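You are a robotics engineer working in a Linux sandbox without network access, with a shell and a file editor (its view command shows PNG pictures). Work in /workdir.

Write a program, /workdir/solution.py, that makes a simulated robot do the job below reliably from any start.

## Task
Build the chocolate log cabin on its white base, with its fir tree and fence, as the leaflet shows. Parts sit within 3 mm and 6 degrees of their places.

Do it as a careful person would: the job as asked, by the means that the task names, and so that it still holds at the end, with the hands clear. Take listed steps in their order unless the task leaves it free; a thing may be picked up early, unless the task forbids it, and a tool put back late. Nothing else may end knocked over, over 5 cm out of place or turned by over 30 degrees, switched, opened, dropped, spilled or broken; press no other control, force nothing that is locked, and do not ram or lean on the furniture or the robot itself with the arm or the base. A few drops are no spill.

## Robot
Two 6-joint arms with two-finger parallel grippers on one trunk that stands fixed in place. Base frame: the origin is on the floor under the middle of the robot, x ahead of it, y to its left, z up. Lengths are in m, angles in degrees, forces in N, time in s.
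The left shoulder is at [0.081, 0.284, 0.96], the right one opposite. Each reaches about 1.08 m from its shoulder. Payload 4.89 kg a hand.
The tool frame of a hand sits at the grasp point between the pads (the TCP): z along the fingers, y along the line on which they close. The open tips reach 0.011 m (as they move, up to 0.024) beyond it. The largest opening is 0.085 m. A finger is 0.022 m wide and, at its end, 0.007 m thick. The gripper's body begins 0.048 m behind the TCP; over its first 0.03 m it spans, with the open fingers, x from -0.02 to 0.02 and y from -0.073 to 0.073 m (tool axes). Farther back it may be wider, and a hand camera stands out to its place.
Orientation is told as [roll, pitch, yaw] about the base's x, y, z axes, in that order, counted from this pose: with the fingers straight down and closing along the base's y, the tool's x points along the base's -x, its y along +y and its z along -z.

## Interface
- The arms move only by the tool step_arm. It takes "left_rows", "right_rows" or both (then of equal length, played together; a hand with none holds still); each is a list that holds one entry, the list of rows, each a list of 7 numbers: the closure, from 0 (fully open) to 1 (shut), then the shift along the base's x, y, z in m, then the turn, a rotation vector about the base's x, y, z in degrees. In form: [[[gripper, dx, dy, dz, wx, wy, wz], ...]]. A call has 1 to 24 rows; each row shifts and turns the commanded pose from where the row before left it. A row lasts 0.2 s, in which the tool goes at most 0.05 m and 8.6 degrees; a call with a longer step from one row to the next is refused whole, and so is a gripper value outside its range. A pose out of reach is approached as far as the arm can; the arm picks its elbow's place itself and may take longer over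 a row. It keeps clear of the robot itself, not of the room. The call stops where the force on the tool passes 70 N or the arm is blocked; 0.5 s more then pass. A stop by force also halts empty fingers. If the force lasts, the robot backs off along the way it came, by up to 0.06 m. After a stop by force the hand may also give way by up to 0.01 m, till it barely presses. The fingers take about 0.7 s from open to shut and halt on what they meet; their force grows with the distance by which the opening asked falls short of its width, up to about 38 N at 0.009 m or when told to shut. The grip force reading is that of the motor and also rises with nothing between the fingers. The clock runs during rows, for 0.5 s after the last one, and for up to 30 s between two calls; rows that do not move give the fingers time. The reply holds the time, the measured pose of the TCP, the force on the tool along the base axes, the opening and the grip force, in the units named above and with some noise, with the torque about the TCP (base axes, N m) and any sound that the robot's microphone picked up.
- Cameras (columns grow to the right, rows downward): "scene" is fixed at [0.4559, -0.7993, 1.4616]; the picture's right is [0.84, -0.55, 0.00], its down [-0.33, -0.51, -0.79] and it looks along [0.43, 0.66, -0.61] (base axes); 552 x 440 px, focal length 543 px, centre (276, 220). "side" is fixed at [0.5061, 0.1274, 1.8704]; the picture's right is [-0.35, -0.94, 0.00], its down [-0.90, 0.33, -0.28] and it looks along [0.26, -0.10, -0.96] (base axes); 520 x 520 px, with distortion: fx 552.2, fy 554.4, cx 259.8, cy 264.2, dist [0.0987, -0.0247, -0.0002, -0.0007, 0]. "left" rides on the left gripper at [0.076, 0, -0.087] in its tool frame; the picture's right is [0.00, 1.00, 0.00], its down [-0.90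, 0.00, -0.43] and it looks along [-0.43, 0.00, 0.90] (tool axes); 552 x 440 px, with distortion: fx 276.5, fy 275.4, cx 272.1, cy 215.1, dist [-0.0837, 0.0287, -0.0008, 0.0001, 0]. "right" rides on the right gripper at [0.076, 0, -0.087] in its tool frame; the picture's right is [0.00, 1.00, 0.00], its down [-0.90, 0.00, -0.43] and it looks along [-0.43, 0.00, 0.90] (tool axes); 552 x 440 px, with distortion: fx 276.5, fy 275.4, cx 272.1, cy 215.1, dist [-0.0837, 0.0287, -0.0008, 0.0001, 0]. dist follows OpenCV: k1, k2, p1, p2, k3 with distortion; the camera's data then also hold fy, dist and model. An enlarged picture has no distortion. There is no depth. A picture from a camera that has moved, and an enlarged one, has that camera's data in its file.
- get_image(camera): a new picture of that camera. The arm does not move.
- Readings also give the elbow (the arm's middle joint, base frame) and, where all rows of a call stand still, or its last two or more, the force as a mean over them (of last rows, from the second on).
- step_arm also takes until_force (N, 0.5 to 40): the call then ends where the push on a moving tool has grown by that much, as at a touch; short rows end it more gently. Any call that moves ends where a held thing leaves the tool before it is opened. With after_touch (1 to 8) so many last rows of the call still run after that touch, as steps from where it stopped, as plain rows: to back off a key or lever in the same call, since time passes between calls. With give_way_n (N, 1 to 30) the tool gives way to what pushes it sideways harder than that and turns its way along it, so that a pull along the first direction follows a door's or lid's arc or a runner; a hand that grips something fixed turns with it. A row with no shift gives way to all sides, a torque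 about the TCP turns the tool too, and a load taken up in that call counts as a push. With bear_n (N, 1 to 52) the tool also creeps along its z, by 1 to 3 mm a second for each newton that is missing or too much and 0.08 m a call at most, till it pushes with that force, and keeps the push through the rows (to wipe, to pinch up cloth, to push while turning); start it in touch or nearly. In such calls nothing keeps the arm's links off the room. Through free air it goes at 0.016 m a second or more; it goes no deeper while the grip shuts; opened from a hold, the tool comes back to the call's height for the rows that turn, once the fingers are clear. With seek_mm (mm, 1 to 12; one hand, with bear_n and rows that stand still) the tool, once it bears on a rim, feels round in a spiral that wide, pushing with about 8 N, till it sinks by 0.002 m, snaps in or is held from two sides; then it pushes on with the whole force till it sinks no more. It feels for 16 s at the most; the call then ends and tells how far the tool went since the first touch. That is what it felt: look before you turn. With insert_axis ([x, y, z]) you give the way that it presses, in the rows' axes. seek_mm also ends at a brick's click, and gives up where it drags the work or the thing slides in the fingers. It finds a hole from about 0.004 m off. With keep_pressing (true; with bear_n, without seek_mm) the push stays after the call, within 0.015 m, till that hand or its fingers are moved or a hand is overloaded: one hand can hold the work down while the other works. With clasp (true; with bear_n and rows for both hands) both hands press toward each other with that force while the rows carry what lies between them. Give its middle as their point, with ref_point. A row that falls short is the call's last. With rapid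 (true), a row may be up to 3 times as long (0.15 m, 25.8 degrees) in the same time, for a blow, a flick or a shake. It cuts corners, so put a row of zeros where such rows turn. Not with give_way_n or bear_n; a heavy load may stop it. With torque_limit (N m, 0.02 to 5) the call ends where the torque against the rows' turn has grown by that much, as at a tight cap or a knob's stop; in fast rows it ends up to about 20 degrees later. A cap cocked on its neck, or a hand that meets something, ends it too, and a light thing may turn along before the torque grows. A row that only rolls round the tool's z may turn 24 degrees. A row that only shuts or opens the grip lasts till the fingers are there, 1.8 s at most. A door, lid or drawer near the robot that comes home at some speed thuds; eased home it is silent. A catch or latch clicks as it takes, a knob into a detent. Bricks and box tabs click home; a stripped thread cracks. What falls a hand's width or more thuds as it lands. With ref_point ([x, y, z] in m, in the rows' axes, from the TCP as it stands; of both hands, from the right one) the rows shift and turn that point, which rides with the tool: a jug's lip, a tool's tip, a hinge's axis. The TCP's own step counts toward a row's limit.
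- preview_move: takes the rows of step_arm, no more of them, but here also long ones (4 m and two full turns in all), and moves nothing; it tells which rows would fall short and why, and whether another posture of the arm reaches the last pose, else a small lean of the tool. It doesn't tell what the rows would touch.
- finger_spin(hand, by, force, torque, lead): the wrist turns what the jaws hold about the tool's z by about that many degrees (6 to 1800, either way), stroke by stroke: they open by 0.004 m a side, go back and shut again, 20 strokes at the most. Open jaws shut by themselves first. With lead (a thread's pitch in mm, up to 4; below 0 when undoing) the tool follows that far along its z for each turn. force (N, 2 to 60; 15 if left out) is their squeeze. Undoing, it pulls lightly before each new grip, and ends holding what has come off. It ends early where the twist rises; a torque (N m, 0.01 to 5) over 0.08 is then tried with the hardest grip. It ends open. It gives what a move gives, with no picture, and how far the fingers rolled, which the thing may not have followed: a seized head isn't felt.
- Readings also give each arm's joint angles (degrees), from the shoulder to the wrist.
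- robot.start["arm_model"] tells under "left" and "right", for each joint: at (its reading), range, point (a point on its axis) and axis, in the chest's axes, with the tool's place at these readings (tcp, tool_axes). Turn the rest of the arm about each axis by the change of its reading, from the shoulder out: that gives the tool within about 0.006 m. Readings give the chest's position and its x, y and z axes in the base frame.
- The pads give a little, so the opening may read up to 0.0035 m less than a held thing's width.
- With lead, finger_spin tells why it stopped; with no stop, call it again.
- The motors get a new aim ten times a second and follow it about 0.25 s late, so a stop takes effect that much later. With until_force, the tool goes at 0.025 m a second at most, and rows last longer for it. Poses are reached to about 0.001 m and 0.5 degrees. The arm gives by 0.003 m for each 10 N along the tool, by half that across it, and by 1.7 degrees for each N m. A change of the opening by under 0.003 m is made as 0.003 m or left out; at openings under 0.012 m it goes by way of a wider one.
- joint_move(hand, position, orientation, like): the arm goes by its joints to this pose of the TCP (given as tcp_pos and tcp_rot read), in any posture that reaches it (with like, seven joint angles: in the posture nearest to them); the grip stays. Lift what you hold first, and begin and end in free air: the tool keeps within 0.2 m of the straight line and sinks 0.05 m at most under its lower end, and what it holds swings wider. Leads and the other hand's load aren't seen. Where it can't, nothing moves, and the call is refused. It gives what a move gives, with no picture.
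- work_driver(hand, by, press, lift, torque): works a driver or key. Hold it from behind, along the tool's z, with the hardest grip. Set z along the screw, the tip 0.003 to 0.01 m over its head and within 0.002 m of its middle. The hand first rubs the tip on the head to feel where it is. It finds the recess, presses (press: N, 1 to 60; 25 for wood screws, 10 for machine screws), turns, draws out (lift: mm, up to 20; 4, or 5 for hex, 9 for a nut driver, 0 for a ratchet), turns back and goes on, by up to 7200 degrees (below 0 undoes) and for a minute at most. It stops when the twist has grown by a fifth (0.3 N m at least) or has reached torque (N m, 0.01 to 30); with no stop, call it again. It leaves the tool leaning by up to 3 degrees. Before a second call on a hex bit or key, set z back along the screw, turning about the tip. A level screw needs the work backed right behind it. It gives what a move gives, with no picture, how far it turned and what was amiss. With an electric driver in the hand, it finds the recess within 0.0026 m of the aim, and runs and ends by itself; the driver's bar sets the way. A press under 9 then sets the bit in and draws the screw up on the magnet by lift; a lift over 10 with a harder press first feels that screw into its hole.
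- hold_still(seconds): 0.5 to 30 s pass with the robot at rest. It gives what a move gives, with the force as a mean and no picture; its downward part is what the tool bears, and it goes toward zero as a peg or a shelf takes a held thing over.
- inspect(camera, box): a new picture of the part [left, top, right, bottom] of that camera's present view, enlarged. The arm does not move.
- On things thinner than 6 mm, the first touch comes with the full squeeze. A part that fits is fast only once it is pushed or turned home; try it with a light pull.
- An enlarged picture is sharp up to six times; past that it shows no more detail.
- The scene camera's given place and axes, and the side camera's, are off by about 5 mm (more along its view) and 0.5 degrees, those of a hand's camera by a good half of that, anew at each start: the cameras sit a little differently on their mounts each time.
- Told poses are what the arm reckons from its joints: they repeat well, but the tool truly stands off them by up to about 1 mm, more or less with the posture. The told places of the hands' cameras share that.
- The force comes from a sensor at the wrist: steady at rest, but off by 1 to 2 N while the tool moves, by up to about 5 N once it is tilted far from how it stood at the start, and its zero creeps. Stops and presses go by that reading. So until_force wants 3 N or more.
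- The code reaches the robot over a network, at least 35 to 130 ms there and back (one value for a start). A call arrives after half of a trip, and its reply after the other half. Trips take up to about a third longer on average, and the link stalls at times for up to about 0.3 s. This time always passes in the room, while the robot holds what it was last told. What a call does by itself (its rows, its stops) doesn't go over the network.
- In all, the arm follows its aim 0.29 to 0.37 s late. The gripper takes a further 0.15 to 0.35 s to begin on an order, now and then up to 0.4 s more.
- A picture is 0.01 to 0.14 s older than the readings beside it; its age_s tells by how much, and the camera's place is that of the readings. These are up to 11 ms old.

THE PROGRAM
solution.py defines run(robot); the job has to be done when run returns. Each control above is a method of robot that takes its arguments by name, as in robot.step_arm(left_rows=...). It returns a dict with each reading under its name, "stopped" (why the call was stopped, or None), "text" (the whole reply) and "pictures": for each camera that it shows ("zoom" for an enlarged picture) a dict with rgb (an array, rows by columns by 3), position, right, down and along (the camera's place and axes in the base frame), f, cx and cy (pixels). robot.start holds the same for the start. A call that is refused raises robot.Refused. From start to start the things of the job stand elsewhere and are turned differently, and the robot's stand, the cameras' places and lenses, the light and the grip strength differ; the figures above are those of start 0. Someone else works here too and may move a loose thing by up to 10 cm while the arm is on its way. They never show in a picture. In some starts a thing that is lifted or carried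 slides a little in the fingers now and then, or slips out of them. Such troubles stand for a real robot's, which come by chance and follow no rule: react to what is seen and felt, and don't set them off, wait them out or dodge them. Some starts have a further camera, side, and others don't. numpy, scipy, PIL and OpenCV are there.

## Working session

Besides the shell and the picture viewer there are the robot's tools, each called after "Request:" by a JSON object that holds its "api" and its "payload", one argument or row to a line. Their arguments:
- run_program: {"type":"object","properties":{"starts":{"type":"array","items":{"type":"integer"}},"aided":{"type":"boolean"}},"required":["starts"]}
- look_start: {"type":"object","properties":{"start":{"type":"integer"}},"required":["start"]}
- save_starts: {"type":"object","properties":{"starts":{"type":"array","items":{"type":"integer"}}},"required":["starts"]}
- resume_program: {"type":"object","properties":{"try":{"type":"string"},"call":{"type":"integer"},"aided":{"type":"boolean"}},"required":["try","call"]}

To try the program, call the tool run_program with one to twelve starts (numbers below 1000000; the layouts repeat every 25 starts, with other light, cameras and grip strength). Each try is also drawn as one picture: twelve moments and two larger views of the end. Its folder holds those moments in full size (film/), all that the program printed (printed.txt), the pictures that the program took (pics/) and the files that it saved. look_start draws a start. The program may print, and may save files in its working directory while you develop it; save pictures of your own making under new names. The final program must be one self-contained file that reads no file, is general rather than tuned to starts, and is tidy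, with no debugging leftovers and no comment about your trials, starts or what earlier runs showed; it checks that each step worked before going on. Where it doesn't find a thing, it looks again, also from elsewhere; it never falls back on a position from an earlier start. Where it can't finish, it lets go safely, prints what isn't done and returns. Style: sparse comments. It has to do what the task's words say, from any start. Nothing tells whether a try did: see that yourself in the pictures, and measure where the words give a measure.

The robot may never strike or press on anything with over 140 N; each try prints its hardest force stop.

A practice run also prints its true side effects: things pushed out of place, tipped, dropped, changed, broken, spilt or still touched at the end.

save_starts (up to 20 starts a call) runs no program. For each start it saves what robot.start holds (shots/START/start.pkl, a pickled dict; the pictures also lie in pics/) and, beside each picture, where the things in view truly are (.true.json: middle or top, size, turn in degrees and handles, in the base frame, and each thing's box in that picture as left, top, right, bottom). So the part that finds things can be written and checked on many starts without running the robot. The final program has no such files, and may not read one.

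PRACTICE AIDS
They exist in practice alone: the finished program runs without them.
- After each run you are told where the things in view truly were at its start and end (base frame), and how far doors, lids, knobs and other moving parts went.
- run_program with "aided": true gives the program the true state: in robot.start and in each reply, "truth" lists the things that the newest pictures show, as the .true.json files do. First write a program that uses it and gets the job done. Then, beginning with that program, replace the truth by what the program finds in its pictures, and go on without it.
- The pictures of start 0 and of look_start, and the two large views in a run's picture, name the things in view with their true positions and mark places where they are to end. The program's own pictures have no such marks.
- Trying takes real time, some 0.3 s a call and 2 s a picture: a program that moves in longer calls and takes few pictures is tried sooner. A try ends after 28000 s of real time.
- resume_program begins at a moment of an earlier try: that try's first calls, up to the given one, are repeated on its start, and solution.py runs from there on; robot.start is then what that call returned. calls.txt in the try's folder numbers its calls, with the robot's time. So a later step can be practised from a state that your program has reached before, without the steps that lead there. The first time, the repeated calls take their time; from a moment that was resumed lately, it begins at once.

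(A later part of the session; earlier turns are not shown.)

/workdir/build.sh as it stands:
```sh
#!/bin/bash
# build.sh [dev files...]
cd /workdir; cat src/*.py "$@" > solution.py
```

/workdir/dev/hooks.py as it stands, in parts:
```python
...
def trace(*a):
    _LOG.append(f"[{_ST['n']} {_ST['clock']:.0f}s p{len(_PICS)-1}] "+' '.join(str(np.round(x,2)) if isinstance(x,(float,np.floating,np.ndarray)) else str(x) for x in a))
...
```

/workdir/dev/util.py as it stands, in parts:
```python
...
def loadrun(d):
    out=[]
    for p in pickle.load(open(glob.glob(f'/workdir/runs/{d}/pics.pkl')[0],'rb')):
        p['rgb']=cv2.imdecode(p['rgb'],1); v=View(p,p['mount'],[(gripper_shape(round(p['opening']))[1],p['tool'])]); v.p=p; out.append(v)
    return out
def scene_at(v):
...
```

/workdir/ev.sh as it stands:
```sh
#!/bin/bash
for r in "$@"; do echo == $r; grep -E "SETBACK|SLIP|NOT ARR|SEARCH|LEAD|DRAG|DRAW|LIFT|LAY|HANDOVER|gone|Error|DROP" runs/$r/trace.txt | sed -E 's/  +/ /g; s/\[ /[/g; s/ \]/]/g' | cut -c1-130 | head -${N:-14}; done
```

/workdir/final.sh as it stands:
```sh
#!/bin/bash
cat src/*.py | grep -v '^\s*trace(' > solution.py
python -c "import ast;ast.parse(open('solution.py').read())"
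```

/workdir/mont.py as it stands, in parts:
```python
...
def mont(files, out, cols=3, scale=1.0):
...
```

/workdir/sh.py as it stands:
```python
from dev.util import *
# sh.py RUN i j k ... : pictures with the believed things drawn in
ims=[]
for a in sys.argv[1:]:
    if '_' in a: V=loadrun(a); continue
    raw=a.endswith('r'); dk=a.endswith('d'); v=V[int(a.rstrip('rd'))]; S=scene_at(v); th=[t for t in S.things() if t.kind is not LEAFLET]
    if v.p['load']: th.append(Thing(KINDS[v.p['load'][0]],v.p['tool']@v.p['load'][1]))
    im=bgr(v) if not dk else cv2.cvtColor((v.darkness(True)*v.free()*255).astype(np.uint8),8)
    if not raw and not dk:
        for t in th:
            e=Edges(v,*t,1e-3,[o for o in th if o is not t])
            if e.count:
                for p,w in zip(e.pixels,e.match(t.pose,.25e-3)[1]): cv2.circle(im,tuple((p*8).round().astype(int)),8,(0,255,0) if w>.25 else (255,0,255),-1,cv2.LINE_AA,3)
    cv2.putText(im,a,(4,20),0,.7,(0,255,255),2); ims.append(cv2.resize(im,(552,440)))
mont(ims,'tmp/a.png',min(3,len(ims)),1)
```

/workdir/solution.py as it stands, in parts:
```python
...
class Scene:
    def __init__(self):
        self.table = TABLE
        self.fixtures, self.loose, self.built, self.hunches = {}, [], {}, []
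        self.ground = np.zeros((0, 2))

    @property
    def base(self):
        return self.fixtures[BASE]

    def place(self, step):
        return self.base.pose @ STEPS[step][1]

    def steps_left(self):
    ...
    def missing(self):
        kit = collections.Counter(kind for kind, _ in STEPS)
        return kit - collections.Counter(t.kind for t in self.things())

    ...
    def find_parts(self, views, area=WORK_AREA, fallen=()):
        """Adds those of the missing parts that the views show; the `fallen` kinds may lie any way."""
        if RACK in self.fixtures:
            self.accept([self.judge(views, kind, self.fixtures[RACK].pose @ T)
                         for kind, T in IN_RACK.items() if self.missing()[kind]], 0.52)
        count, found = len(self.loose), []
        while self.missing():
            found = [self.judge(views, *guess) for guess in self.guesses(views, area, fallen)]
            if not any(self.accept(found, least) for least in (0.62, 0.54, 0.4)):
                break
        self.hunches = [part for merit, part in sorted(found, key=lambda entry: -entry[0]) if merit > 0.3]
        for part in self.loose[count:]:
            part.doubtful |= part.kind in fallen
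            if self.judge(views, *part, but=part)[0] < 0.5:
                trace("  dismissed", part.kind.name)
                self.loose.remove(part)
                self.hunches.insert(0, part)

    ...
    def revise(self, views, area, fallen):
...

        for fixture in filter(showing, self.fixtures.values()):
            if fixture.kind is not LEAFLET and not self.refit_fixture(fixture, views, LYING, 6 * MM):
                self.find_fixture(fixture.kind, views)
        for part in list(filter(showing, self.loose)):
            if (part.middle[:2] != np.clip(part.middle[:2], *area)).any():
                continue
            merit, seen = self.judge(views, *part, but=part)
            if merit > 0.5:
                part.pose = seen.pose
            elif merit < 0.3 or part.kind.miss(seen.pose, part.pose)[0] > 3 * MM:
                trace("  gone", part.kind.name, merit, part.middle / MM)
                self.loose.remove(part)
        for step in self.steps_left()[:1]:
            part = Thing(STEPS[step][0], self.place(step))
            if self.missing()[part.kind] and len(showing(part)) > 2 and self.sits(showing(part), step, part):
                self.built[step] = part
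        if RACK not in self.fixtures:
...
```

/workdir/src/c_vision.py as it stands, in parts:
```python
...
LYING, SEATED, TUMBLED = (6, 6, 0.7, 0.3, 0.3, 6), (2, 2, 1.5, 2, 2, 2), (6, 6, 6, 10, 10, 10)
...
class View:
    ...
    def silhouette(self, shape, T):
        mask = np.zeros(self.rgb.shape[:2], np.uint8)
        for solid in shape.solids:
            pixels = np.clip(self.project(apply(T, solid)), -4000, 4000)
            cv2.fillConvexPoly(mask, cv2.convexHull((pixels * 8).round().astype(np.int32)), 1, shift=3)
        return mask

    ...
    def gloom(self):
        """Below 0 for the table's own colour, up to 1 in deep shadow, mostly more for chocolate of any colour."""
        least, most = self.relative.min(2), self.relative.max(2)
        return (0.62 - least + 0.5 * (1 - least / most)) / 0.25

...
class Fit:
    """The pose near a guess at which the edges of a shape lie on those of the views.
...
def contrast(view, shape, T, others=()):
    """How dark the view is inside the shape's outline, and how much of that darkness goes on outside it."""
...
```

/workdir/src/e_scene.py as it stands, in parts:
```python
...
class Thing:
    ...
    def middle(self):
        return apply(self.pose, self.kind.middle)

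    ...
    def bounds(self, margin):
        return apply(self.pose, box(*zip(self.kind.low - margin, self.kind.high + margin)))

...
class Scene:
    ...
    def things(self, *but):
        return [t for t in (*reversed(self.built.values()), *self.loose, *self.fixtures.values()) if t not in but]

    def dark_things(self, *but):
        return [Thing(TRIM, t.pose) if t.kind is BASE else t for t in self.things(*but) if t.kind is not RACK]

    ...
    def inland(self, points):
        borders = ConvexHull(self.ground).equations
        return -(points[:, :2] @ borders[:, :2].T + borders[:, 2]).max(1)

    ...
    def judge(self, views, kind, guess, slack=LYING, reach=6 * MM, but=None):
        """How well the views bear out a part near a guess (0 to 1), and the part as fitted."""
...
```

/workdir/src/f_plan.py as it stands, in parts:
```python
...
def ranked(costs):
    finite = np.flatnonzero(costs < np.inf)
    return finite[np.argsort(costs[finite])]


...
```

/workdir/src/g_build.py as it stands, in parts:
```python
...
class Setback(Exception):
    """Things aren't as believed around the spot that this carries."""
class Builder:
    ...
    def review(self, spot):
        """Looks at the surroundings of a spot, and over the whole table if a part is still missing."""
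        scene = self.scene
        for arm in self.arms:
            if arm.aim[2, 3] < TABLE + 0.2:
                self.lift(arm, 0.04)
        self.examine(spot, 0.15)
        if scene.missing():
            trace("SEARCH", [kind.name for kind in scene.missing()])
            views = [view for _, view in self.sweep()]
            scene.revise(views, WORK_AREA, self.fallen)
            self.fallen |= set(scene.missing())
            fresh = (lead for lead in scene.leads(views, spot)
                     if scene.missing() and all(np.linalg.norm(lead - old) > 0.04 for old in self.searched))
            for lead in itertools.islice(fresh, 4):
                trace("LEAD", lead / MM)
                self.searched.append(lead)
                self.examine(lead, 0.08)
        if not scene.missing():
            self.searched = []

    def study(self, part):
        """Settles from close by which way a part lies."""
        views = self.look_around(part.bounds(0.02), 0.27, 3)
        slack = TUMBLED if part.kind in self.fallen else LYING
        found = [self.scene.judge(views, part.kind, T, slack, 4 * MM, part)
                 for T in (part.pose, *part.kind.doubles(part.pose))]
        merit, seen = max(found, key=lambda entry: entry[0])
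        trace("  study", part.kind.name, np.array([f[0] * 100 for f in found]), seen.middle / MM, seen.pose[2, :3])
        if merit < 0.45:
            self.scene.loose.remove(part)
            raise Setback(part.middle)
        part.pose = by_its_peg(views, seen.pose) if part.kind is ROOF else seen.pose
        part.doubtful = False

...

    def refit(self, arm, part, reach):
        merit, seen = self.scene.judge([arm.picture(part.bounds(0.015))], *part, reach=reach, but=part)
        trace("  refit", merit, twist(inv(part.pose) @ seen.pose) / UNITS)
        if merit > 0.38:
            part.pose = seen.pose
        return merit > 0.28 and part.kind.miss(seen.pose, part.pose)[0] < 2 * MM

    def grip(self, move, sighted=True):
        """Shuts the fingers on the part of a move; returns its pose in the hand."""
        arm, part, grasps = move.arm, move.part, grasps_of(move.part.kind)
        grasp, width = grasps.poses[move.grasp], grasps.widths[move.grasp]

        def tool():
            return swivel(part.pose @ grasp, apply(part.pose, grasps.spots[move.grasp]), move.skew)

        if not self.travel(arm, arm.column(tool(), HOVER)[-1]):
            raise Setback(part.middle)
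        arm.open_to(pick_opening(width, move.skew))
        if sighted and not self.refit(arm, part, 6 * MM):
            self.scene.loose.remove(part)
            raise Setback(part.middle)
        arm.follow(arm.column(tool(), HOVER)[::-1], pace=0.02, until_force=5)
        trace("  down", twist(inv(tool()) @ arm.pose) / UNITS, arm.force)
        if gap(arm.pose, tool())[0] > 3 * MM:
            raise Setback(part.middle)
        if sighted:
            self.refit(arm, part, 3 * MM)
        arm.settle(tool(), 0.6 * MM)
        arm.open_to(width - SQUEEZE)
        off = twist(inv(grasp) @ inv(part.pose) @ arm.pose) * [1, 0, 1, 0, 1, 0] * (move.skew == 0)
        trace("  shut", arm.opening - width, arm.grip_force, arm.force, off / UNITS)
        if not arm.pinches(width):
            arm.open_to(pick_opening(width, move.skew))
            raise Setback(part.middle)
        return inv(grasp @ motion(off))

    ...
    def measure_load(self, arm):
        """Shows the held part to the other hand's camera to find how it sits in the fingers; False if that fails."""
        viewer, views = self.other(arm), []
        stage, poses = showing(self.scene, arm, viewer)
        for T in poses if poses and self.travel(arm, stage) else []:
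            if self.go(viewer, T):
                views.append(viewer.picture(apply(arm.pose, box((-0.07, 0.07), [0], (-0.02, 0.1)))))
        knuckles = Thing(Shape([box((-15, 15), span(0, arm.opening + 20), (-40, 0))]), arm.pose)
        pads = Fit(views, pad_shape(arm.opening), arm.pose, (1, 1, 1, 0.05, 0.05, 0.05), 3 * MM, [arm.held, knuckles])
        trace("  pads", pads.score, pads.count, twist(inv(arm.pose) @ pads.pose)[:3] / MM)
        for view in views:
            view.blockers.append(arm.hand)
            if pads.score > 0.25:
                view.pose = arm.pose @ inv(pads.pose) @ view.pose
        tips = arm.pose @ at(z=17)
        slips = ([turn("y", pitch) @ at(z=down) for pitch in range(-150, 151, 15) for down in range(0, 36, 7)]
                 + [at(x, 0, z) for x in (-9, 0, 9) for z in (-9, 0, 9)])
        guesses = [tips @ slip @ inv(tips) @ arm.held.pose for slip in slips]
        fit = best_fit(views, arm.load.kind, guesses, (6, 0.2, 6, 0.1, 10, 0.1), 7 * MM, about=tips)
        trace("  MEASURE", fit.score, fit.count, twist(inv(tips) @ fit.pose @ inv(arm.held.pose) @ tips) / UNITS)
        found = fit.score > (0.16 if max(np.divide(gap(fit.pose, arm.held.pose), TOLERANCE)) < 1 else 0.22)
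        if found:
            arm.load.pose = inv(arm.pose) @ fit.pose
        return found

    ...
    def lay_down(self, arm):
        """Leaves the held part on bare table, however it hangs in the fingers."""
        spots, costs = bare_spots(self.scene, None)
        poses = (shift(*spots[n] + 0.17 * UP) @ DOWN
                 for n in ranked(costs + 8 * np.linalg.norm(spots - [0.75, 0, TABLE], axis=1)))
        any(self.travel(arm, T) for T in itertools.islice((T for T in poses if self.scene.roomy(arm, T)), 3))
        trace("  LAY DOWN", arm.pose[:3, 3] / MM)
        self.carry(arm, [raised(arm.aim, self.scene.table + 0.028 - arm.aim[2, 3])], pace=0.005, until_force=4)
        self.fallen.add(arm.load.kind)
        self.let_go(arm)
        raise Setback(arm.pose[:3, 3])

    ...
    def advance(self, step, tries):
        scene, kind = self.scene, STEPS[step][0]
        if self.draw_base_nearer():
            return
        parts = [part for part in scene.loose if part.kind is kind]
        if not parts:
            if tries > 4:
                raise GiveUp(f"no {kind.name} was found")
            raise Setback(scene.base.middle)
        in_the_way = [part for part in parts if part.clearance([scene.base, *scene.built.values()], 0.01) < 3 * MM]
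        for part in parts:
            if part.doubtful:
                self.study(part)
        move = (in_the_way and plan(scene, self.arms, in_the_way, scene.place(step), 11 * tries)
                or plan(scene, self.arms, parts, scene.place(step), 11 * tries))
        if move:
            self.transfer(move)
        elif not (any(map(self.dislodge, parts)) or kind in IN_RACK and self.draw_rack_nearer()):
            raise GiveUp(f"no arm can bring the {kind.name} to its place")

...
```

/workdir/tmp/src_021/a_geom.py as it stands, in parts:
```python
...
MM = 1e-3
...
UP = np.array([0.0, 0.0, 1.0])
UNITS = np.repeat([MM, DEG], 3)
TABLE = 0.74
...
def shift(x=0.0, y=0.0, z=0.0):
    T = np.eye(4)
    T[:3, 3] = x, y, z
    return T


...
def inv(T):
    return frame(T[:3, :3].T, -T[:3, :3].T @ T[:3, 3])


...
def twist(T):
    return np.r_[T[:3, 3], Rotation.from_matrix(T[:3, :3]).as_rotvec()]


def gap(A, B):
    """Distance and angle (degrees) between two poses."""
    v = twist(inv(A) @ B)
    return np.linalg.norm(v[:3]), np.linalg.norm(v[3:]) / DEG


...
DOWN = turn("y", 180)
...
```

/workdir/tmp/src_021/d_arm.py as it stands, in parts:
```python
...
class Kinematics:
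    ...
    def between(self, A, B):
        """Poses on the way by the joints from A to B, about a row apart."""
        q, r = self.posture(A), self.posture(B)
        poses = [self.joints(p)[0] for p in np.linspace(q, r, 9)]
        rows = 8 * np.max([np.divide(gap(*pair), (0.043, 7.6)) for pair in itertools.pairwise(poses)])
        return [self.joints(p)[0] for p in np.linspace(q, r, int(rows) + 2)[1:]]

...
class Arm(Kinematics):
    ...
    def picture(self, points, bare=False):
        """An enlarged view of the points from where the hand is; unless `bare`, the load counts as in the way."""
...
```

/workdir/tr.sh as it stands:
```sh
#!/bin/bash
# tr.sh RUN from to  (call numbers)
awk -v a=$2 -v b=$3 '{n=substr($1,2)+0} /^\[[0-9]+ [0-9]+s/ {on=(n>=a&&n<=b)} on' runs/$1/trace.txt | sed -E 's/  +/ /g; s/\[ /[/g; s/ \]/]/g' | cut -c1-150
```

```bash
cd /workdir; ./ev.sh $(ls runs | grep ^021_); for d in runs/021_*; do tail -1 $d/trace.txt; done; OMP_NUM_THREADS=1 python chk2.py 021_start34:820,-21,135 021_start31:825,-74,-88 021_start35:795,-60,-87 021_start38:777,-135,87 021_start39:771,-40,-99 021_start40:830,-121,23 021_start41:807,5,-97 021_start44:791,-47,-174
```

```text
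== 021_start31
[110 193s p40] SETBACK [768.73 338.12 749.56]
[157 267s p53] SLIPPED [743.29 344.83 833.3] 0.0 28.3
[157 267s p53] SETBACK [743.29 344.83 833.3]
[278 462s p89] HANDOVER [-0.43 -0.19 0.36 -0.15 -0.01 0.] 0.3 [-1.2 0.5 2.]
== 021_start34
[90 178s p30] DRAGGED [-30.98 -16.28 0.] [8.7 3.3 0.6]
[105 204s p35] SEARCH ['long log']
== 021_start35
== 021_start38
[98 175s p35] SLIPPED [757.84 -49.11 814.63] 0.0 23.5
[98 175s p35] SETBACK [757.84 -49.11 814.63]
[111 202s p40] SEARCH ['long log']
[251 435s p82] SETBACK [902.05 125.59 748.76]
[263 455s p87] gone long log 0.01 [902.05 125.59 748.76]
== 021_start39
== 021_start40
[109 206s p41] LAY DOWN [719.9 25. 912.]
[113 216s p41] SETBACK [720.4 25.2 830.]
[126 243s p46] SEARCH ['long log']
[148 292s p56] LEAD [816.83 358.1]
== 021_start41
== 021_start44
[437 699s p131] SLIPPED [761.58 -129.36 949.92] 0.0 26.5
[437 699s p131] SETBACK [761.58 -129.36 949.92]
[448 717s p136] SEARCH ['upper tree half']
[495 813s p153] HANDOVER [-0.42 0.49 -0.01 0.03 0.18 -0.05] 0.45 [0. -0.1 1.9]
[604 995s p178] END real 1425 cpu 115 peak MB 387
[546 907s p167] END real 1309 cpu 99 peak MB 401
[505 831s p149] END real 1205 cpu 77 peak MB 339
[568 943s p176] END real 1319 cpu 105 peak MB 437
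[518 820s p154] END real 1235 cpu 89 peak MB 340
[598 1068s p186] END real 1510 cpu 156 peak MB 453
[470 748s p143] END real 1157 cpu 84 peak MB 339
[547 903s p168] END real 1336 cpu 96 peak MB 477
021_start34 base 0.59 | roof 0.5mm 0.3d (0.52) | lower 0.7mm 0.6d (0.45) | upper 0.8mm 0.8d (0.53) | fence 1.0mm 0.3d (0.44)
021_start31 base 0.58 | roof 1.5mm 0.3d (0.51) | lower 1.0mm 0.8d (0.39) | upper 1.0mm 0.5d (0.42) | fence 0.4mm 0.7d (0.44)
021_start35 base 0.60 | roof 0.3mm 0.5d (0.56) | lower 0.3mm 1.3d (0.51) | upper 0.7mm 0.2d (0.52) | fence 0.6mm 0.4d (0.54)
021_start38 base 0.58 | roof 0.5mm 0.3d (0.46) | lower 0.8mm 0.4d (0.47) | upper 0.5mm 0.4d (0.47) | fence 1.0mm 0.7d (0.50)
021_start39 base 0.66 | roof 0.7mm 0.4d (0.62) | lower 0.5mm 0.8d (0.45) | upper 0.6mm 1.0d (0.47) | fence 0.5mm 0.5d (0.51)
021_start40 base 0.49 | roof 1.0mm 0.3d (0.60) | lower 0.3mm 1.0d (0.49) | upper 0.7mm 0.6d (0.52) | fence 0.3mm 0.5d (0.52)
021_start41 base 0.51 | roof 0.3mm 0.5d (0.57) | lower 0.4mm 0.9d (0.43) | upper 0.5mm 0.3d (0.50) | fence 0.4mm 0.4d (0.48)
021_start44 base 0.53 | roof 0.6mm 0.4d (0.51) | lower 0.5mm 1.2d (0.54) | upper 0.3mm 1.5d (0.50) | fence 0.7mm 1.0d (0.48)
```

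```bash
cd /workdir && ./tr.sh 021_start40 84 175 | grep -v "fixture\|found.*p27" | cut -c1-150 | head -40; echo; ./tr.sh 021_start44 430 480 | grep -v "fixture" | cut -c1-150 | head -12; grep -E "p27\] (found long|  dism)" runs/021_start40/trace.txt runs/021_start34/trace.txt | cut -c5-110
```

```text
[84 153s p33] sits 0 [0.37 0.37 0.97 0.12] 1 330 [0.26 -0.3 -0.17 -0.54 0.55 -0.08]
[84 153s p33] MOVE long log right 9.89 0 0.0 [736.89 137.98 750.27] to [781.37 -90.27 779.36] [0. 0. 1.] 0.0 17.8
[87 160s p34] refit 0.56 [-2.01 -0.36 -0.38 -0.07 0.23 0.13]
[88 164s p34] down [-0.11 -0.14 -0.51 0.04 -0.04 0.1] [0. -0.6 -0.5]
[89 164s p35] refit 0.03 [0.06 -0.14 -0.09 -0. 0.02 -0.12]
[91 167s p35] shut -0.2 14.6 [0.1 -0.5 -0.3] [-0.11 -0. -0.51 0. -0.14 0.]
[94 171s p36] load -2.0 0.13 0.13 17.6
[99 179s p38] pads 0.54 176 [-0.46 -0.64 0.67]
[99 179s p38] MEASURE 0.13 555 [9.06 0.03 0.56 0. -0.48 0.02]
[102 188s p39] load -0.5 0.2 0.16 17.6
[107 197s p41] pads 0.58 179 [-0.6 -0.26 0.68]
[107 197s p41] MEASURE 0.16 556 [8.97 0.06 0.09 0. -0.56 0.]
[109 206s p41] LAY DOWN [719.9 25. 912.]
[113 216s p41] SETBACK [720.4 25.2 830.]
[126 243s p46] sits 1 [0.07 0.08 0.32 0.35] 5 1833 [1.74 1.74 -0.26 -0.23 1.2 -0.26]
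[126 243s p46] found long log 0.55 [656.55 25.17 749.21] -0.03 [-0. -0. 1.]
[126 243s p46] found long log 0.53 [877.6 110.27 748.07] 82.22 [-0.01 0.09 1.]
[126 243s p46] SEARCH ['long log']
[148 292s p56] found long log 0.45 [816.83 358.1 748.94] 66.87 [-0. -0. 1.]
[148 292s p56] dismissed long log
[148 292s p56] LEAD [816.83 358.1]
[159 320s p61] found long log 0.56 [816.68 358.58 749.59] 66.71 [-0. -0.02 -1.]
[165 342s p64] study long log [49.19 41.18 41.49 40.33 42.67 41.81] [656.41 25.23 749.62] [-0. -0.03 1.]
[171 355s p67] study long log [53.16 44.69 48.19 42.25 43.76 51.09] [878.25 109.21 749.63] [-0. -0.03 1.]

[430 688s p131] refit 0.81 [0.48 -0.16 0.44 0. -0. 0.13]
[433 692s p131] shut 0.15 35.4 [0.5 -0.6 0.3] [0.48 0. 0.17 0. -0.06 0.]
[435 697s p131] STOPPED stopped in row 12 (right hand): the held thing left the tool; the commanded pose is now the measured one
[435 697s p131] TEXT heard: thud
[437 699s p131] SLIPPED [761.58 -129.36 949.92] 0.0 26.5
[437 699s p131] SETBACK [761.58 -129.36 949.92]
[448 717s p136] sits 16 [0.1 0.11 0.52 0.2] 5 1009 [2.56 0.62 1.78 1.51 -2.04 -1.22]
[448 717s p136] SEARCH ['upper tree half']
[471 749s p146] found upper tree half 0.77 [661.37 -351.55 744.77] 44.25 [-0. 1. 0.]
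[477 765s p149] study upper tree half [82.22] [661.5 -351.7 744.31] [0. 1. -0.]
[477 765s p149] MOVE upper tree half right 48.58 0 0.0 [661.5 -351.7 744.31] to [747.08 89.11 859.23] [-0.19 0.81 0.55] 35.63 34.0
/021_start40/trace.txt:[61 90s p27] found long log 0.62 [736.89 137.98 750.27] 48.27 [-0.  0.  1.]
/021_start40/trace.txt:[61 90s p27] found long log 0.62 [644.05 133.63 751.41] 80.42 [0. 0. 1.]
/021_start40/trace.txt:[61 90s p27] found long log 0.61 [833.53 167.97 749.96] 89.9 [-0. -0.  1.]
/021_start40/trace.txt:[61 90s p27] found long log 0.52 [928.1  103.01 749.37] 84.58 [ 0. -0.  1.]
/021_start40/trace.txt:[61 90s p27] found long log 0.49 [816.93 358.09 748.89] 66.81 [-0. -0.  1.]
/021_start40/trace.txt:[61 90s p27]   dismissed long log
/021_start34/trace.txt:[61 90s p27] found long log 0.73 [659.05  67.76 748.72] 94.17 [ 0.01 -0.01  1.  ]
/021_start34/trace.txt:[61 90s p27] found long log 0.62 [682.67 374.33 748.2 ] 88.97 [-0.   -0.01  1.  ]
/021_start34/trace.txt:[61 90s p27] found long log 0.6 [758.85 239.84 749.04] 91.67 [-0.  0.  1.]
/021_start34/trace.txt:[61 90s p27] found long log 0.59 [828.47 251.4  748.85] 80.91 [ 0. -0.  1.]
/021_start34/trace.txt:[61 90s p27] found long log 0.5 [907.34 266.04 748.76] 67.51 [-0.01  0.    1.  ]
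```

```bash
cd /workdir && OMP_NUM_THREADS=1 python sh.py 021_start40 34 35 36 37r 44r 44d && python -c "
import cv2; a=cv2.imread('tmp/a.png'); cv2.imwrite('tmp/a.png',cv2.resize(a,None,fx=.85,fy=.85,interpolation=cv2.INTER_AREA))"
```

```text
(no output)
```

View /workdir/tmp/a.png

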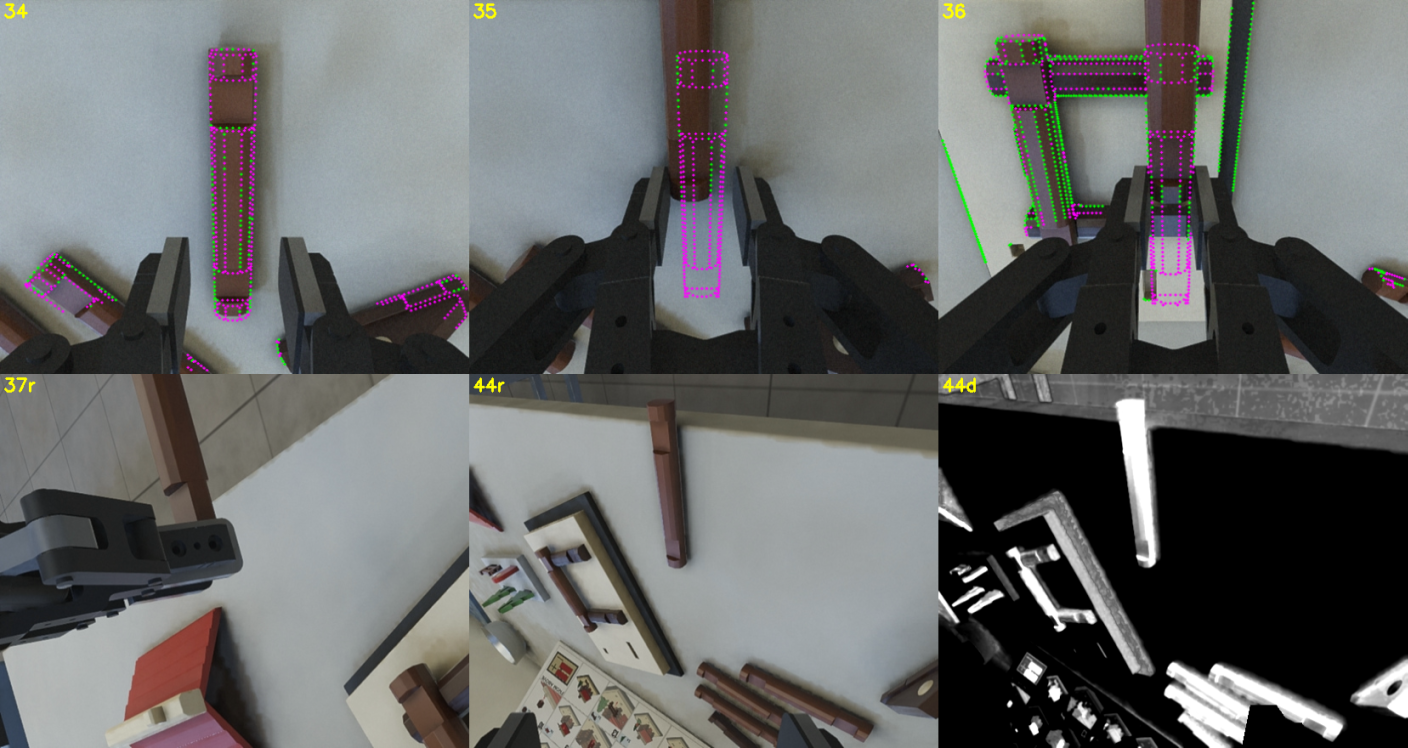

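```bash
cd /workdir && for f in runs/01[4-9]*/trace.txt runs/02*/trace.txt; do awk -v f=$f '$4=="MOVE"{m=$5" "$6} { if ($4=="load" && p!="") {print f, m, p, " => load", $5, $6; p=""} if ($4=="SETBACK"&&p!="") {print f,m,p,"=> setback"; p=""} if ($4=="refit" && prev=="down" && $5<0.36) p=h" | "$3" "$5; if ($4=="refit") h=$5; prev=$4 }' $f; done | sed 's/runs\///; s/\/trace.txt//; s/  */ /g' | cut -c1-150; grep -h "  load " runs/01[7-9]*/trace.txt runs/02*/trace.txt | awk '$6<0.3' | wc -l
```

```text
014_start0 short log 0.71 | p69] 0.01 => setback
014_start1 long log 0.57 | p111] 0.01 => setback
015_start3 long log 0.68 | p83] 0.21 => setback
015_start6 short log 0.65 | p41] -0.1 => setback
017_start14 long log 0.64 | p83] 0.34 => load 0.5 0.52
017_start15 short log 0.63 | p65] 0.28 => load -1.0 0.56
018_start10 long log 0.7 | p29] 0.02 => setback
019_start28 long log 0.51 | p86] 0.24 => load 0.5 0.53
020_start32 long log 0.66 | p63] 0.02 => setback
021_start35 gable left 0.73 | p98] 0.26 => load -0.5 0.4
021_start38 long log 0.66 | p82] 0.01 => setback
021_start39 long log 0.67 | p86] 0.32 => load 0.0 0.58
021_start40 long log 0.56 | p35] 0.03 => load -2.0 0.13
021_start40 long log 0.38 | p90] 0.29 => load 0.5 0.58
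021_start40 short log 0.62 | p102] 0.34 => load -0.5 0.61
021_start40 long log 0.62 | p120] 0.35 => load 0.0 0.59
22
```

```bash
cd /workdir && for f in runs/01[4-9]*/trace.txt runs/02*/trace.txt; do awk '{ if ($4=="refit" && prev=="down" && $5<=0.38 && $5>0.1) print; prev=$4 }' $f; done | sed 's/  */ /g' | cut -d' ' -f5-9; cat > tmp/e15.py <<'EOF'
import sys; sys.path.insert(0,'/workdir')
from dev.ed import *
between('''    def refit(self, arm, part, reach):''','''    def grip(self''','''    def refit(self, arm, part, reach, least):
        """Makes sure that a part is still there, and corrects its pose if the view is a good one."""
        merit, seen = self.scene.judge([arm.picture(part.bounds(0.015))], *part, reach=reach, but=part)
        trace("  refit", merit, twist(inv(part.pose) @ seen.pose) / UNITS)
        if merit > 0.38:
            part.pose = seen.pose
        elif merit < least + 25 * gap(seen.pose, part.pose)[0]:
            self.scene.loose.remove(part)
            raise Setback(part.middle)

''')
sub('''        if sighted and not self.refit(arm, part, 6 * MM):
            self.scene.loose.remove(part)
            raise Setback(part.middle)
''','''        if sighted:
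            self.refit(arm, part, 6 * MM, 0.27)
''')
sub('self.refit(arm, part, 3 * MM)','self.refit(arm, part, 3 * MM, 0.1)')
sub('for x in (-9, 0, 9) for z in (-9, 0, 9)])','for x in range(-36, 37, 9) for z in (-9, 0, 9)])')
sub('''        poses = (shift(*spots[n] + 0.17 * UP) @ DOWN
                 for n in ranked(costs + 8 * np.linalg.norm(spots - [0.75, 0, TABLE], axis=1)))
''','''        costs += 8 * np.linalg.norm(spots - [0.75, 0, TABLE], axis=1) - 50 * np.minimum(self.scene.inland(spots), 0.12)
        poses = (shift(*spots[n] + 0.17 * UP) @ DOWN for n in ranked(costs))
''')
EOF
python tmp/e15.py
```

```text
0.21 [-0.02 0.13 0.06 -0.14
0.34 [-0.08 -0.31 0.3 0.42
0.28 [ 0.15 0.05 0.42
0.38 [-0.11 -0.46 -0.48 -0.04
0.37 [ 0.15 0.17 0.32
0.36 [-0.46 -0.01 0.33 0.06
0.24 [ 1.19 0.19 0.85
0.36 [-0.18 0.15 0.3 0.
0.26 [-0.44 -0.19 -0.02 0.21
0.32 [ 0.09 -0.33 0.57
0.29 [ 0.35 -0.13 -0.6
0.34 [0.11 0.2 0.52 0.07
0.35 [ 0.53 0.08 0.58
```

```bash
cd /workdir && cat > t57.py <<'EOF'
from dev.util import *
import dev.util; dev.util.trace=lambda *a:None
V=loadrun('021_start40'); S=scene_at(V[68]); ims=[]
for spot,idx in (((.817,.358),[0,3,47,50,57,58,59,60,61]),((.656,.025),[62,63,64])):
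    p=min(S.loose,key=lambda t:np.linalg.norm(t.middle[:2]-spot))
    for i in idx:
        v=V[i]; f=Fit([v],p.kind,p.pose,LYING,6*MM,S.things(p)); print(i,f.count,round(f.score,2),np.round(contrast(v,p.kind,f.pose,S.dark_things(p)),2),np.median(v.gloom[v.silhouette(p.kind,f.pose)>0]).round(2))
v=V[89]; S=scene_at(v); p=min(S.loose,key=lambda t:np.linalg.norm(t.middle-v.p['tool'][:3,3])); f=Fit([v],p.kind,p.pose,LYING,6*MM,S.things(p)); print(89,round(f.score,2),np.round(contrast(v,p.kind,f.pose,S.dark_things(p)),2),np.median(v.gloom[v.silhouette(p.kind,f.pose)>0]).round(2))
for i in 59,63,89: ims.append(bgr(V[i]))
for i in 59,63,89: ims.append(cv2.cvtColor(np.clip(V[i].gloom*100,0,255).astype(np.uint8),8))
mont(ims,'tmp/a.png',3,.6)
EOF
OMP_NUM_THREADS=1 python t57.py
```

```text
0 386 0.35 [0.9  0.32] 1.25
3 393 0.37 [0.95 0.36] 1.7
47 391 0.36 [0.76 0.29] 1.2
50 389 0.33 [0.92 0.31] 1.79
57 398 0.42 [0.98 0.09] 2.07
58 382 0.39 [0.79 0.32] 1.9
59 379 0.36 [0.98 0.15] 2.1
60 382 0.44 [0.99 0.09] 1.89
61 389 0.35 [0.97 0.38] 1.93
62 392 0.48 [0.75 0.56] 0.83
63 382 0.42 [0.96 0.29] 1.86
64 380 0.36 [0.97 0.16] 2.07
89 0.38 [0.93 0.57] 1.67
```

View /workdir/tmp/a.png

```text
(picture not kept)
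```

```bash
cd /workdir && grep -n "0.27)\|50 \* np.min" src/g_build.py && cat > tmp/e16.py <<'EOF'
import sys; sys.path.insert(0,'/workdir')
from dev.ed import *
sub('''        self.ground = np.zeros((0, 2))

''','''        self.ground = np.zeros((0, 2))
        self.vain_searches = 0

    @property
    def convincing(self):
        """The merit from which a part counts as seen."""
        return 0.5 - 0.03 * min(self.vain_searches, 3)

''')
sub('''            if self.judge(views, *part, but=part)[0] < 0.5:''','''            if self.judge(views, *part, but=part)[0] < self.convincing:''')
sub('''            if merit > 0.5:
                part.pose = seen.pose''','''            if merit > self.convincing:
                part.pose = seen.pose''')
sub('if merit < 0.45:','if merit < self.scene.convincing - 0.05:')
sub('''        if not scene.missing():
            self.searched = []
''','''        if scene.missing():
            scene.vain_searches += 1
        else:
            self.searched = []
''')
sub('''        scene = self.scene
        part = scene.built[step] =''','''        scene = self.scene
        scene.vain_searches = 0
        part = scene.built[step] =''')
sub('if tries > 4:','if scene.vain_searches > 4:')
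EOF
python tmp/e16.py && ./final.sh && awk 'length>120' solution.py; ./build.sh dev/hooks.py; cp -r src tmp/src_022; cat dev/drop.py
```

```text
184:            self.refit(arm, part, 6 * MM, 0.27)
348:        costs += 8 * np.linalg.norm(spots - [0.75, 0, TABLE], axis=1) - 50 * np.minimum(self.scene.inland(spots), 0.12)


_step=Arm.step; _dropped=set(); _rng=[]
DROP_P=lambda k: 0.1 if 'log' in k.name else 0.35
def _dstep(self,rows,**o):
    b=_ST['b']
    if not _rng: _rng.append(np.random.default_rng(int(abs(self.pose[:3,3]).sum()*1e4+self.lens['rgb'].sum())))
    if self.load and len(rows)>6 and not o and b.scene.steps_left():
        s=b.scene.steps_left()[0]
        if s not in _dropped:
            _dropped.add(s)
            if _rng[0].random()<DROP_P(self.load.kind):
                k=int(_rng[0].integers(0,len(rows)-1)); c=max(0,1-(self.opening+12)/FULL_OPENING)
                trace('DROP',self.load.kind.name,k,len(rows))
                rr=[[self.closure if i<k else c,*map(float,r)] for i,r in enumerate(rows[:k+4])]
                self.robot.step_arm(**{self.name+'_rows':[rr]}); _step(self,np.zeros((4,6))); return 'dropped'
    return _step(self,rows,**o)
Arm.step=_dstep
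```

Request:
{"api": "run_program", "payload": {
  "starts": [40,46,47,25],
  "aided": true
}}

```text
start 40: the program ran to its end; ended at 1090 s after 617 calls; force stops 0; side effects: none; picture: runs/022_start40/film.png
truly, at the start (base frame, m): showpiece base middle [0.83, -0.121, 0.76], turned 23.0 degrees; long chocolate log middle [0.644, 0.132, 0.749], turned -100.0 degrees; long chocolate log middle [0.816, 0.358, 0.749], turned -113.0 degrees; short chocolate log middle [0.988, 0.108, 0.749], turned 67.0 degrees; short chocolate log middle [0.754, 0.372, 0.749], turned -86.0 degrees; long chocolate log middle [0.736, 0.137, 0.749], turned 48.0 degrees; long chocolate log middle [0.833, 0.168, 0.749], turned -90.0 degrees; short chocolate log middle [1.012, 0.247, 0.749], turned 95.0 degrees; short chocolate log middle [1.026, 0.396, 0.749], turned -10.0 degrees; long chocolate log middle [0.877, 0.109, 0.749], turned -98.0 degrees; long chocolate log middle [0.928, 0.103, 0.749], turned -95.0 degrees; chocolate gable middle [0.733, 0.247, 0.763], turned -15.0 degrees; chocolate gable middle [0.908, 0.283, 0.763], turned -89.0 degrees; chocolate roof middle [0.737, -0.427, 0.772], turned 94.0 degrees; chocolate chimney middle [0.785, -0.595, 0.753], turned -116.0 degrees; chocolate door piece middle [0.854, -0.354, 0.773], turned -73.0 degrees
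truly, at the end (base frame, m): showpiece base middle [0.83, -0.121, 0.76], turned 23.0 degrees; long chocolate log middle [0.807, -0.149, 0.779], turned -156.0 degrees; long chocolate log middle [0.782, -0.09, 0.797], turned -157.0 degrees; short chocolate log middle [0.836, -0.102, 0.806], turned 114.0 degrees; short chocolate log middle [0.753, -0.138, 0.788], turned 113.0 degrees; long chocolate log middle [0.807, -0.149, 0.797], turned 23.0 degrees; long chocolate log middle [0.781, -0.091, 0.779], turned -156.0 degrees; short chocolate log middle [0.753, -0.138, 0.806], turned 114.0 degrees; short chocolate log middle [0.835, -0.102, 0.788], turned -66.0 degrees; long chocolate log middle [0.782, -0.09, 0.815], turned 23.0 degrees; long chocolate log middle [0.808, -0.149, 0.815], turned 23.0 degrees; chocolate gable middle [0.753, -0.137, 0.838], turned -66.0 degrees; chocolate gable middle [0.836, -0.101, 0.838], turned -66.0 degrees; chocolate roof middle [0.794, -0.12, 0.857], turned 23.0 degrees; chocolate chimney middle [0.827, -0.105, 0.891], turned -157.0 degrees; chocolate door piece middle [0.813, -0.163, 0.786], turned 25.0 degrees

start 46: the program ran to its end; ended at 813 s after 518 calls; force stops 0; side effects: none; picture: runs/022_start46/film.png
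truly, at the start (base frame, m): showpiece base middle [0.81, -0.135, 0.76], turned -95.0 degrees; long chocolate log middle [0.669, -0.048, 0.749], turned 93.0 degrees; long chocolate log middle [0.649, -0.221, 0.749], turned -118.0 degrees; short chocolate log middle [0.889, 0.255, 0.749], turned -176.0 degrees; short chocolate log middle [0.708, 0.34, 0.749], turned -146.0 degrees; long chocolate log middle [0.717, 0.152, 0.749], turned 1.0 degrees; long chocolate log middle [0.818, 0.141, 0.749], turned -79.0 degrees; short chocolate log middle [0.798, 0.279, 0.749], turned 87.0 degrees; short chocolate log middle [1.013, 0.241, 0.749], turned 65.0 degrees; long chocolate log middle [0.964, -0.195, 0.749], turned -63.0 degrees; long chocolate log middle [0.909, 0.092, 0.749], turned -60.0 degrees; chocolate gable middle [0.871, 0.354, 0.763], turned 117.0 degrees; chocolate gable middle [0.979, 0.067, 0.763], turned 90.0 degrees; chocolate roof middle [0.704, -0.379, 0.772], turned 87.0 degrees; chocolate chimney middle [0.75, -0.54, 0.753], turned -146.0 degrees; chocolate door piece middle [0.809, -0.407, 0.773], turned -86.0 degrees
truly, at the end (base frame, m): showpiece base middle [0.81, -0.135, 0.76], turned -95.0 degrees; long chocolate log middle [0.86, -0.108, 0.779], turned -95.0 degrees; long chocolate log middle [0.797, -0.102, 0.779], turned 85.0 degrees; short chocolate log middle [0.833, -0.06, 0.806], turned 174.0 degrees; short chocolate log middle [0.824, -0.15, 0.788], turned 174.0 degrees; long chocolate log middle [0.796, -0.102, 0.797], turned 85.0 degrees; long chocolate log middle [0.86, -0.109, 0.797], turned -95.0 degrees; short chocolate log middle [0.832, -0.06, 0.788], turned -6.0 degrees; short chocolate log middle [0.824, -0.15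, 0.806], turned -6.0 degrees; long chocolate log middle [0.86, -0.108, 0.815], turned 85.0 degrees; long chocolate log middle [0.797, -0.102, 0.815], turned -96.0 degrees; chocolate gable middle [0.832, -0.06, 0.838], turned 175.0 degrees; chocolate gable middle [0.825, -0.15, 0.838], turned 175.0 degrees; chocolate roof middle [0.828, -0.104, 0.857], turned -95.0 degrees; chocolate chimney middle [0.826, -0.14, 0.891], turned 85.0 degrees; chocolate door piece middle [0.781, -0.101, 0.786], turned -95.0 degrees

start 47: the program ran to its end; ended at 898 s after 516 calls; force stops 0; side effects: none; picture: runs/022_start47/film.png
truly, at the start (base frame, m): showpiece base middle [0.772, -0.111, 0.76], turned -180.0 degrees; long chocolate log middle [0.645, 0.086, 0.749], turned -105.0 degrees; long chocolate log middle [0.778, 0.079, 0.749], turned -91.0 degrees; short chocolate log middle [0.673, 0.242, 0.749], turned -92.0 degrees; short chocolate log middle [0.629, 0.301, 0.749], turned 89.0 degrees; long chocolate log middle [0.92, 0.116, 0.749], turned 92.0 degrees; long chocolate log middle [0.834, 0.067, 0.749], turned -80.0 degrees; short chocolate log middle [0.798, 0.345, 0.749], turned -63.0 degrees; short chocolate log middle [0.749, 0.225, 0.749], turned -75.0 degrees; long chocolate log middle [1.036, 0.133, 0.749], turned -95.0 degrees; long chocolate log middle [0.947, -0.047, 0.749], turned 82.0 degrees; chocolate gable middle [0.873, 0.235, 0.763], turned -82.0 degrees; chocolate gable middle [0.979, 0.336, 0.763], turned -176.0 degrees; chocolate roof middle [0.728, -0.396, 0.772], turned 87.0 degrees; chocolate chimney middle [0.764, -0.236, 0.753], turned -144.0 degrees; chocolate door piece middle [0.857, -0.31, 0.773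], turned -82.0 degrees
truly, at the end (base frame, m): showpiece base middle [0.772, -0.111, 0.76], turned -180.0 degrees; long chocolate log middle [0.804, -0.095, 0.779], turned -179.0 degrees; long chocolate log middle [0.805, -0.159, 0.779], turned -179.0 degrees; short chocolate log middle [0.85, -0.127, 0.788], turned -89.0 degrees; short chocolate log middle [0.849, -0.126, 0.806], turned 90.0 degrees; long chocolate log middle [0.805, -0.159, 0.797], turned 180.0 degrees; long chocolate log middle [0.804, -0.095, 0.797], turned 0.0 degrees; short chocolate log middle [0.759, -0.126, 0.806], turned -90.0 degrees; short chocolate log middle [0.759, -0.127, 0.788], turned 91.0 degrees; long chocolate log middle [0.805, -0.159, 0.815], turned 1.0 degrees; long chocolate log middle [0.804, -0.095, 0.815], turned 1.0 degrees; chocolate gable middle [0.759, -0.128, 0.838], turned 91.0 degrees; chocolate gable middle [0.849, -0.126, 0.838], turned 90.0 degrees; chocolate roof middle [0.804, -0.127, 0.857], turned -179.0 degrees; chocolate chimney middle [0.769, -0.127, 0.892], turned 1.0 degrees; chocolate door piece middle [0.804, -0.079, 0.786], turned -178.0 degrees

start 25: the program ran to its end; ended at 871 s after 535 calls; force stops 0; side effects: none; picture: runs/022_start25/film.png
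truly, at the start (base frame, m): showpiece base middle [0.848, -0.127, 0.76], turned 179.0 degrees; long chocolate log middle [0.672, -0.101, 0.749], turned 98.0 degrees; long chocolate log middle [0.727, 0.105, 0.749], turned 90.0 degrees; short chocolate log middle [0.673, 0.346, 0.749], turned 125.0 degrees; short chocolate log middle [0.751, 0.242, 0.749], turned 169.0 degrees; long chocolate log middle [0.774, 0.098, 0.749], turned -96.0 degrees; long chocolate log middle [0.839, 0.154, 0.749], turned -83.0 degrees; short chocolate log middle [0.911, 0.231, 0.749], turned 100.0 degrees; short chocolate log middle [0.78, 0.333, 0.749], turned -18.0 degrees; long chocolate log middle [0.656, 0.178, 0.749], turned 77.0 degrees; long chocolate log middle [0.95, 0.089, 0.749], turned -104.0 degrees; chocolate gable middle [0.889, 0.369, 0.763], turned 110.0 degrees; chocolate gable middle [0.98, 0.279, 0.763], turned -81.0 degrees; chocolate roof middle [0.756, -0.36, 0.772], turned 16.0 degrees; chocolate chimney middle [1.031, -0.458, 0.753], turned -112.0 degrees; chocolate door piece middle [0.873, -0.318, 0.773], turned -91.0 degrees
truly, at the end (base frame, m): showpiece base middle [0.848, -0.127, 0.76], turned 179.0 degrees; long chocolate log middle [0.88, -0.176, 0.797], turned -2.0 degrees; long chocolate log middle [0.88, -0.176, 0.779], turned -1.0 degrees; short chocolate log middle [0.835, -0.142, 0.806], turned -91.0 degrees; short chocolate log middle [0.925, -0.145, 0.788], turned -91.0 degrees; long chocolate log middle [0.88, -0.112, 0.797], turned 179.0 degrees; long chocolate log middle [0.88, -0.112, 0.815], turned -1.0 degrees; short chocolate log middle [0.835, -0.143, 0.788], turned 89.0 degrees; short chocolate log middle [0.925, -0.145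, 0.806], turned 89.0 degrees; long chocolate log middle [0.88, -0.112, 0.779], turned -1.0 degrees; long chocolate log middle [0.88, -0.175, 0.815], turned 179.0 degrees; chocolate gable middle [0.926, -0.144, 0.838], turned -91.0 degrees; chocolate gable middle [0.835, -0.143, 0.838], turned -91.0 degrees; chocolate roof middle [0.881, -0.143, 0.857], turned 179.0 degrees; chocolate chimney middle [0.844, -0.143, 0.891], turned -1.0 degrees; chocolate door piece middle [0.88, -0.096, 0.786], turned 179.0 degrees
```

```bash
cd /workdir && ./ev.sh $(ls runs | grep ^022_); cat runs/022_*/printed.txt; OMP_NUM_THREADS=1 python chk2.py 022_start40:830,-121,23 022_start46:810,-135,-95 022_start47:772,-111,-180 022_start25:848,-127,179; ./final.sh; grep -c "trace\|truth\|pickle\|open(" solution.py; grep -n "trace\|truth\|pickle\|open(" solution.py | head; wc -l solution.py; md5sum solution.py
```

```text
== 022_start25
== 022_start40
[66 132s p28] SETBACK [644.26 132.48 749.01]
[79 159s p33] gone long log -0.13 [644.26 132.48 749.01]
[79 159s p33] SEARCH ['long log']
[101 186s p43] LEAD [872.22 109.44]
[112 213s p48] LEAD [636.7 62.18]
[122 237s p53] LEAD [816.67 185.33]
[132 255s p58] LEAD [800.41 358.11]
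[327 585s p111] SLIPPED [698.53 192.21 835.82] 0.0 17.6
[327 585s p111] SETBACK [698.53 192.21 835.82]
== 022_start46
== 022_start47
[112 212s p43] SETBACK [673.3 241.42 748.84]
[125 240s p48] gone short log -0.0 [673.3 241.42 748.84]
022_start40 base 0.49 | roof 0.4mm 0.0d (0.60) | lower 0.3mm 0.9d (0.50) | upper 1.0mm 0.5d (0.50) | fence 0.3mm 0.4d (0.52)
022_start46 base 0.55 | roof 0.5mm 0.3d (0.61) | lower 0.5mm 0.3d (0.58) | upper 0.5mm 0.2d (0.50) | fence 0.3mm 0.6d (0.53)
022_start47 base 0.56 | roof 0.6mm 0.7d (0.53) | lower 0.9mm 0.5d (0.42) | upper 1.2mm 0.2d (0.49) | fence 0.5mm 0.4d (0.47)
022_start25 base 0.58 | roof 0.7mm 0.6d (0.53) | lower 0.2mm 1.1d (0.46) | upper 0.6mm 1.2d (0.48) | fence 1.2mm 1.9d (0.50)
3
1527:def into_the_open(scene, arms, part, rest):
1587:            or into_the_open(scene, arms, part, lying))
2042:            move = into_the_open(scene, self.arms, blockers[0], blockers[0].kind.rests[0])
2155 solution.py
7061ff5fe5d846d492479f8ca2e53183  solution.py
```

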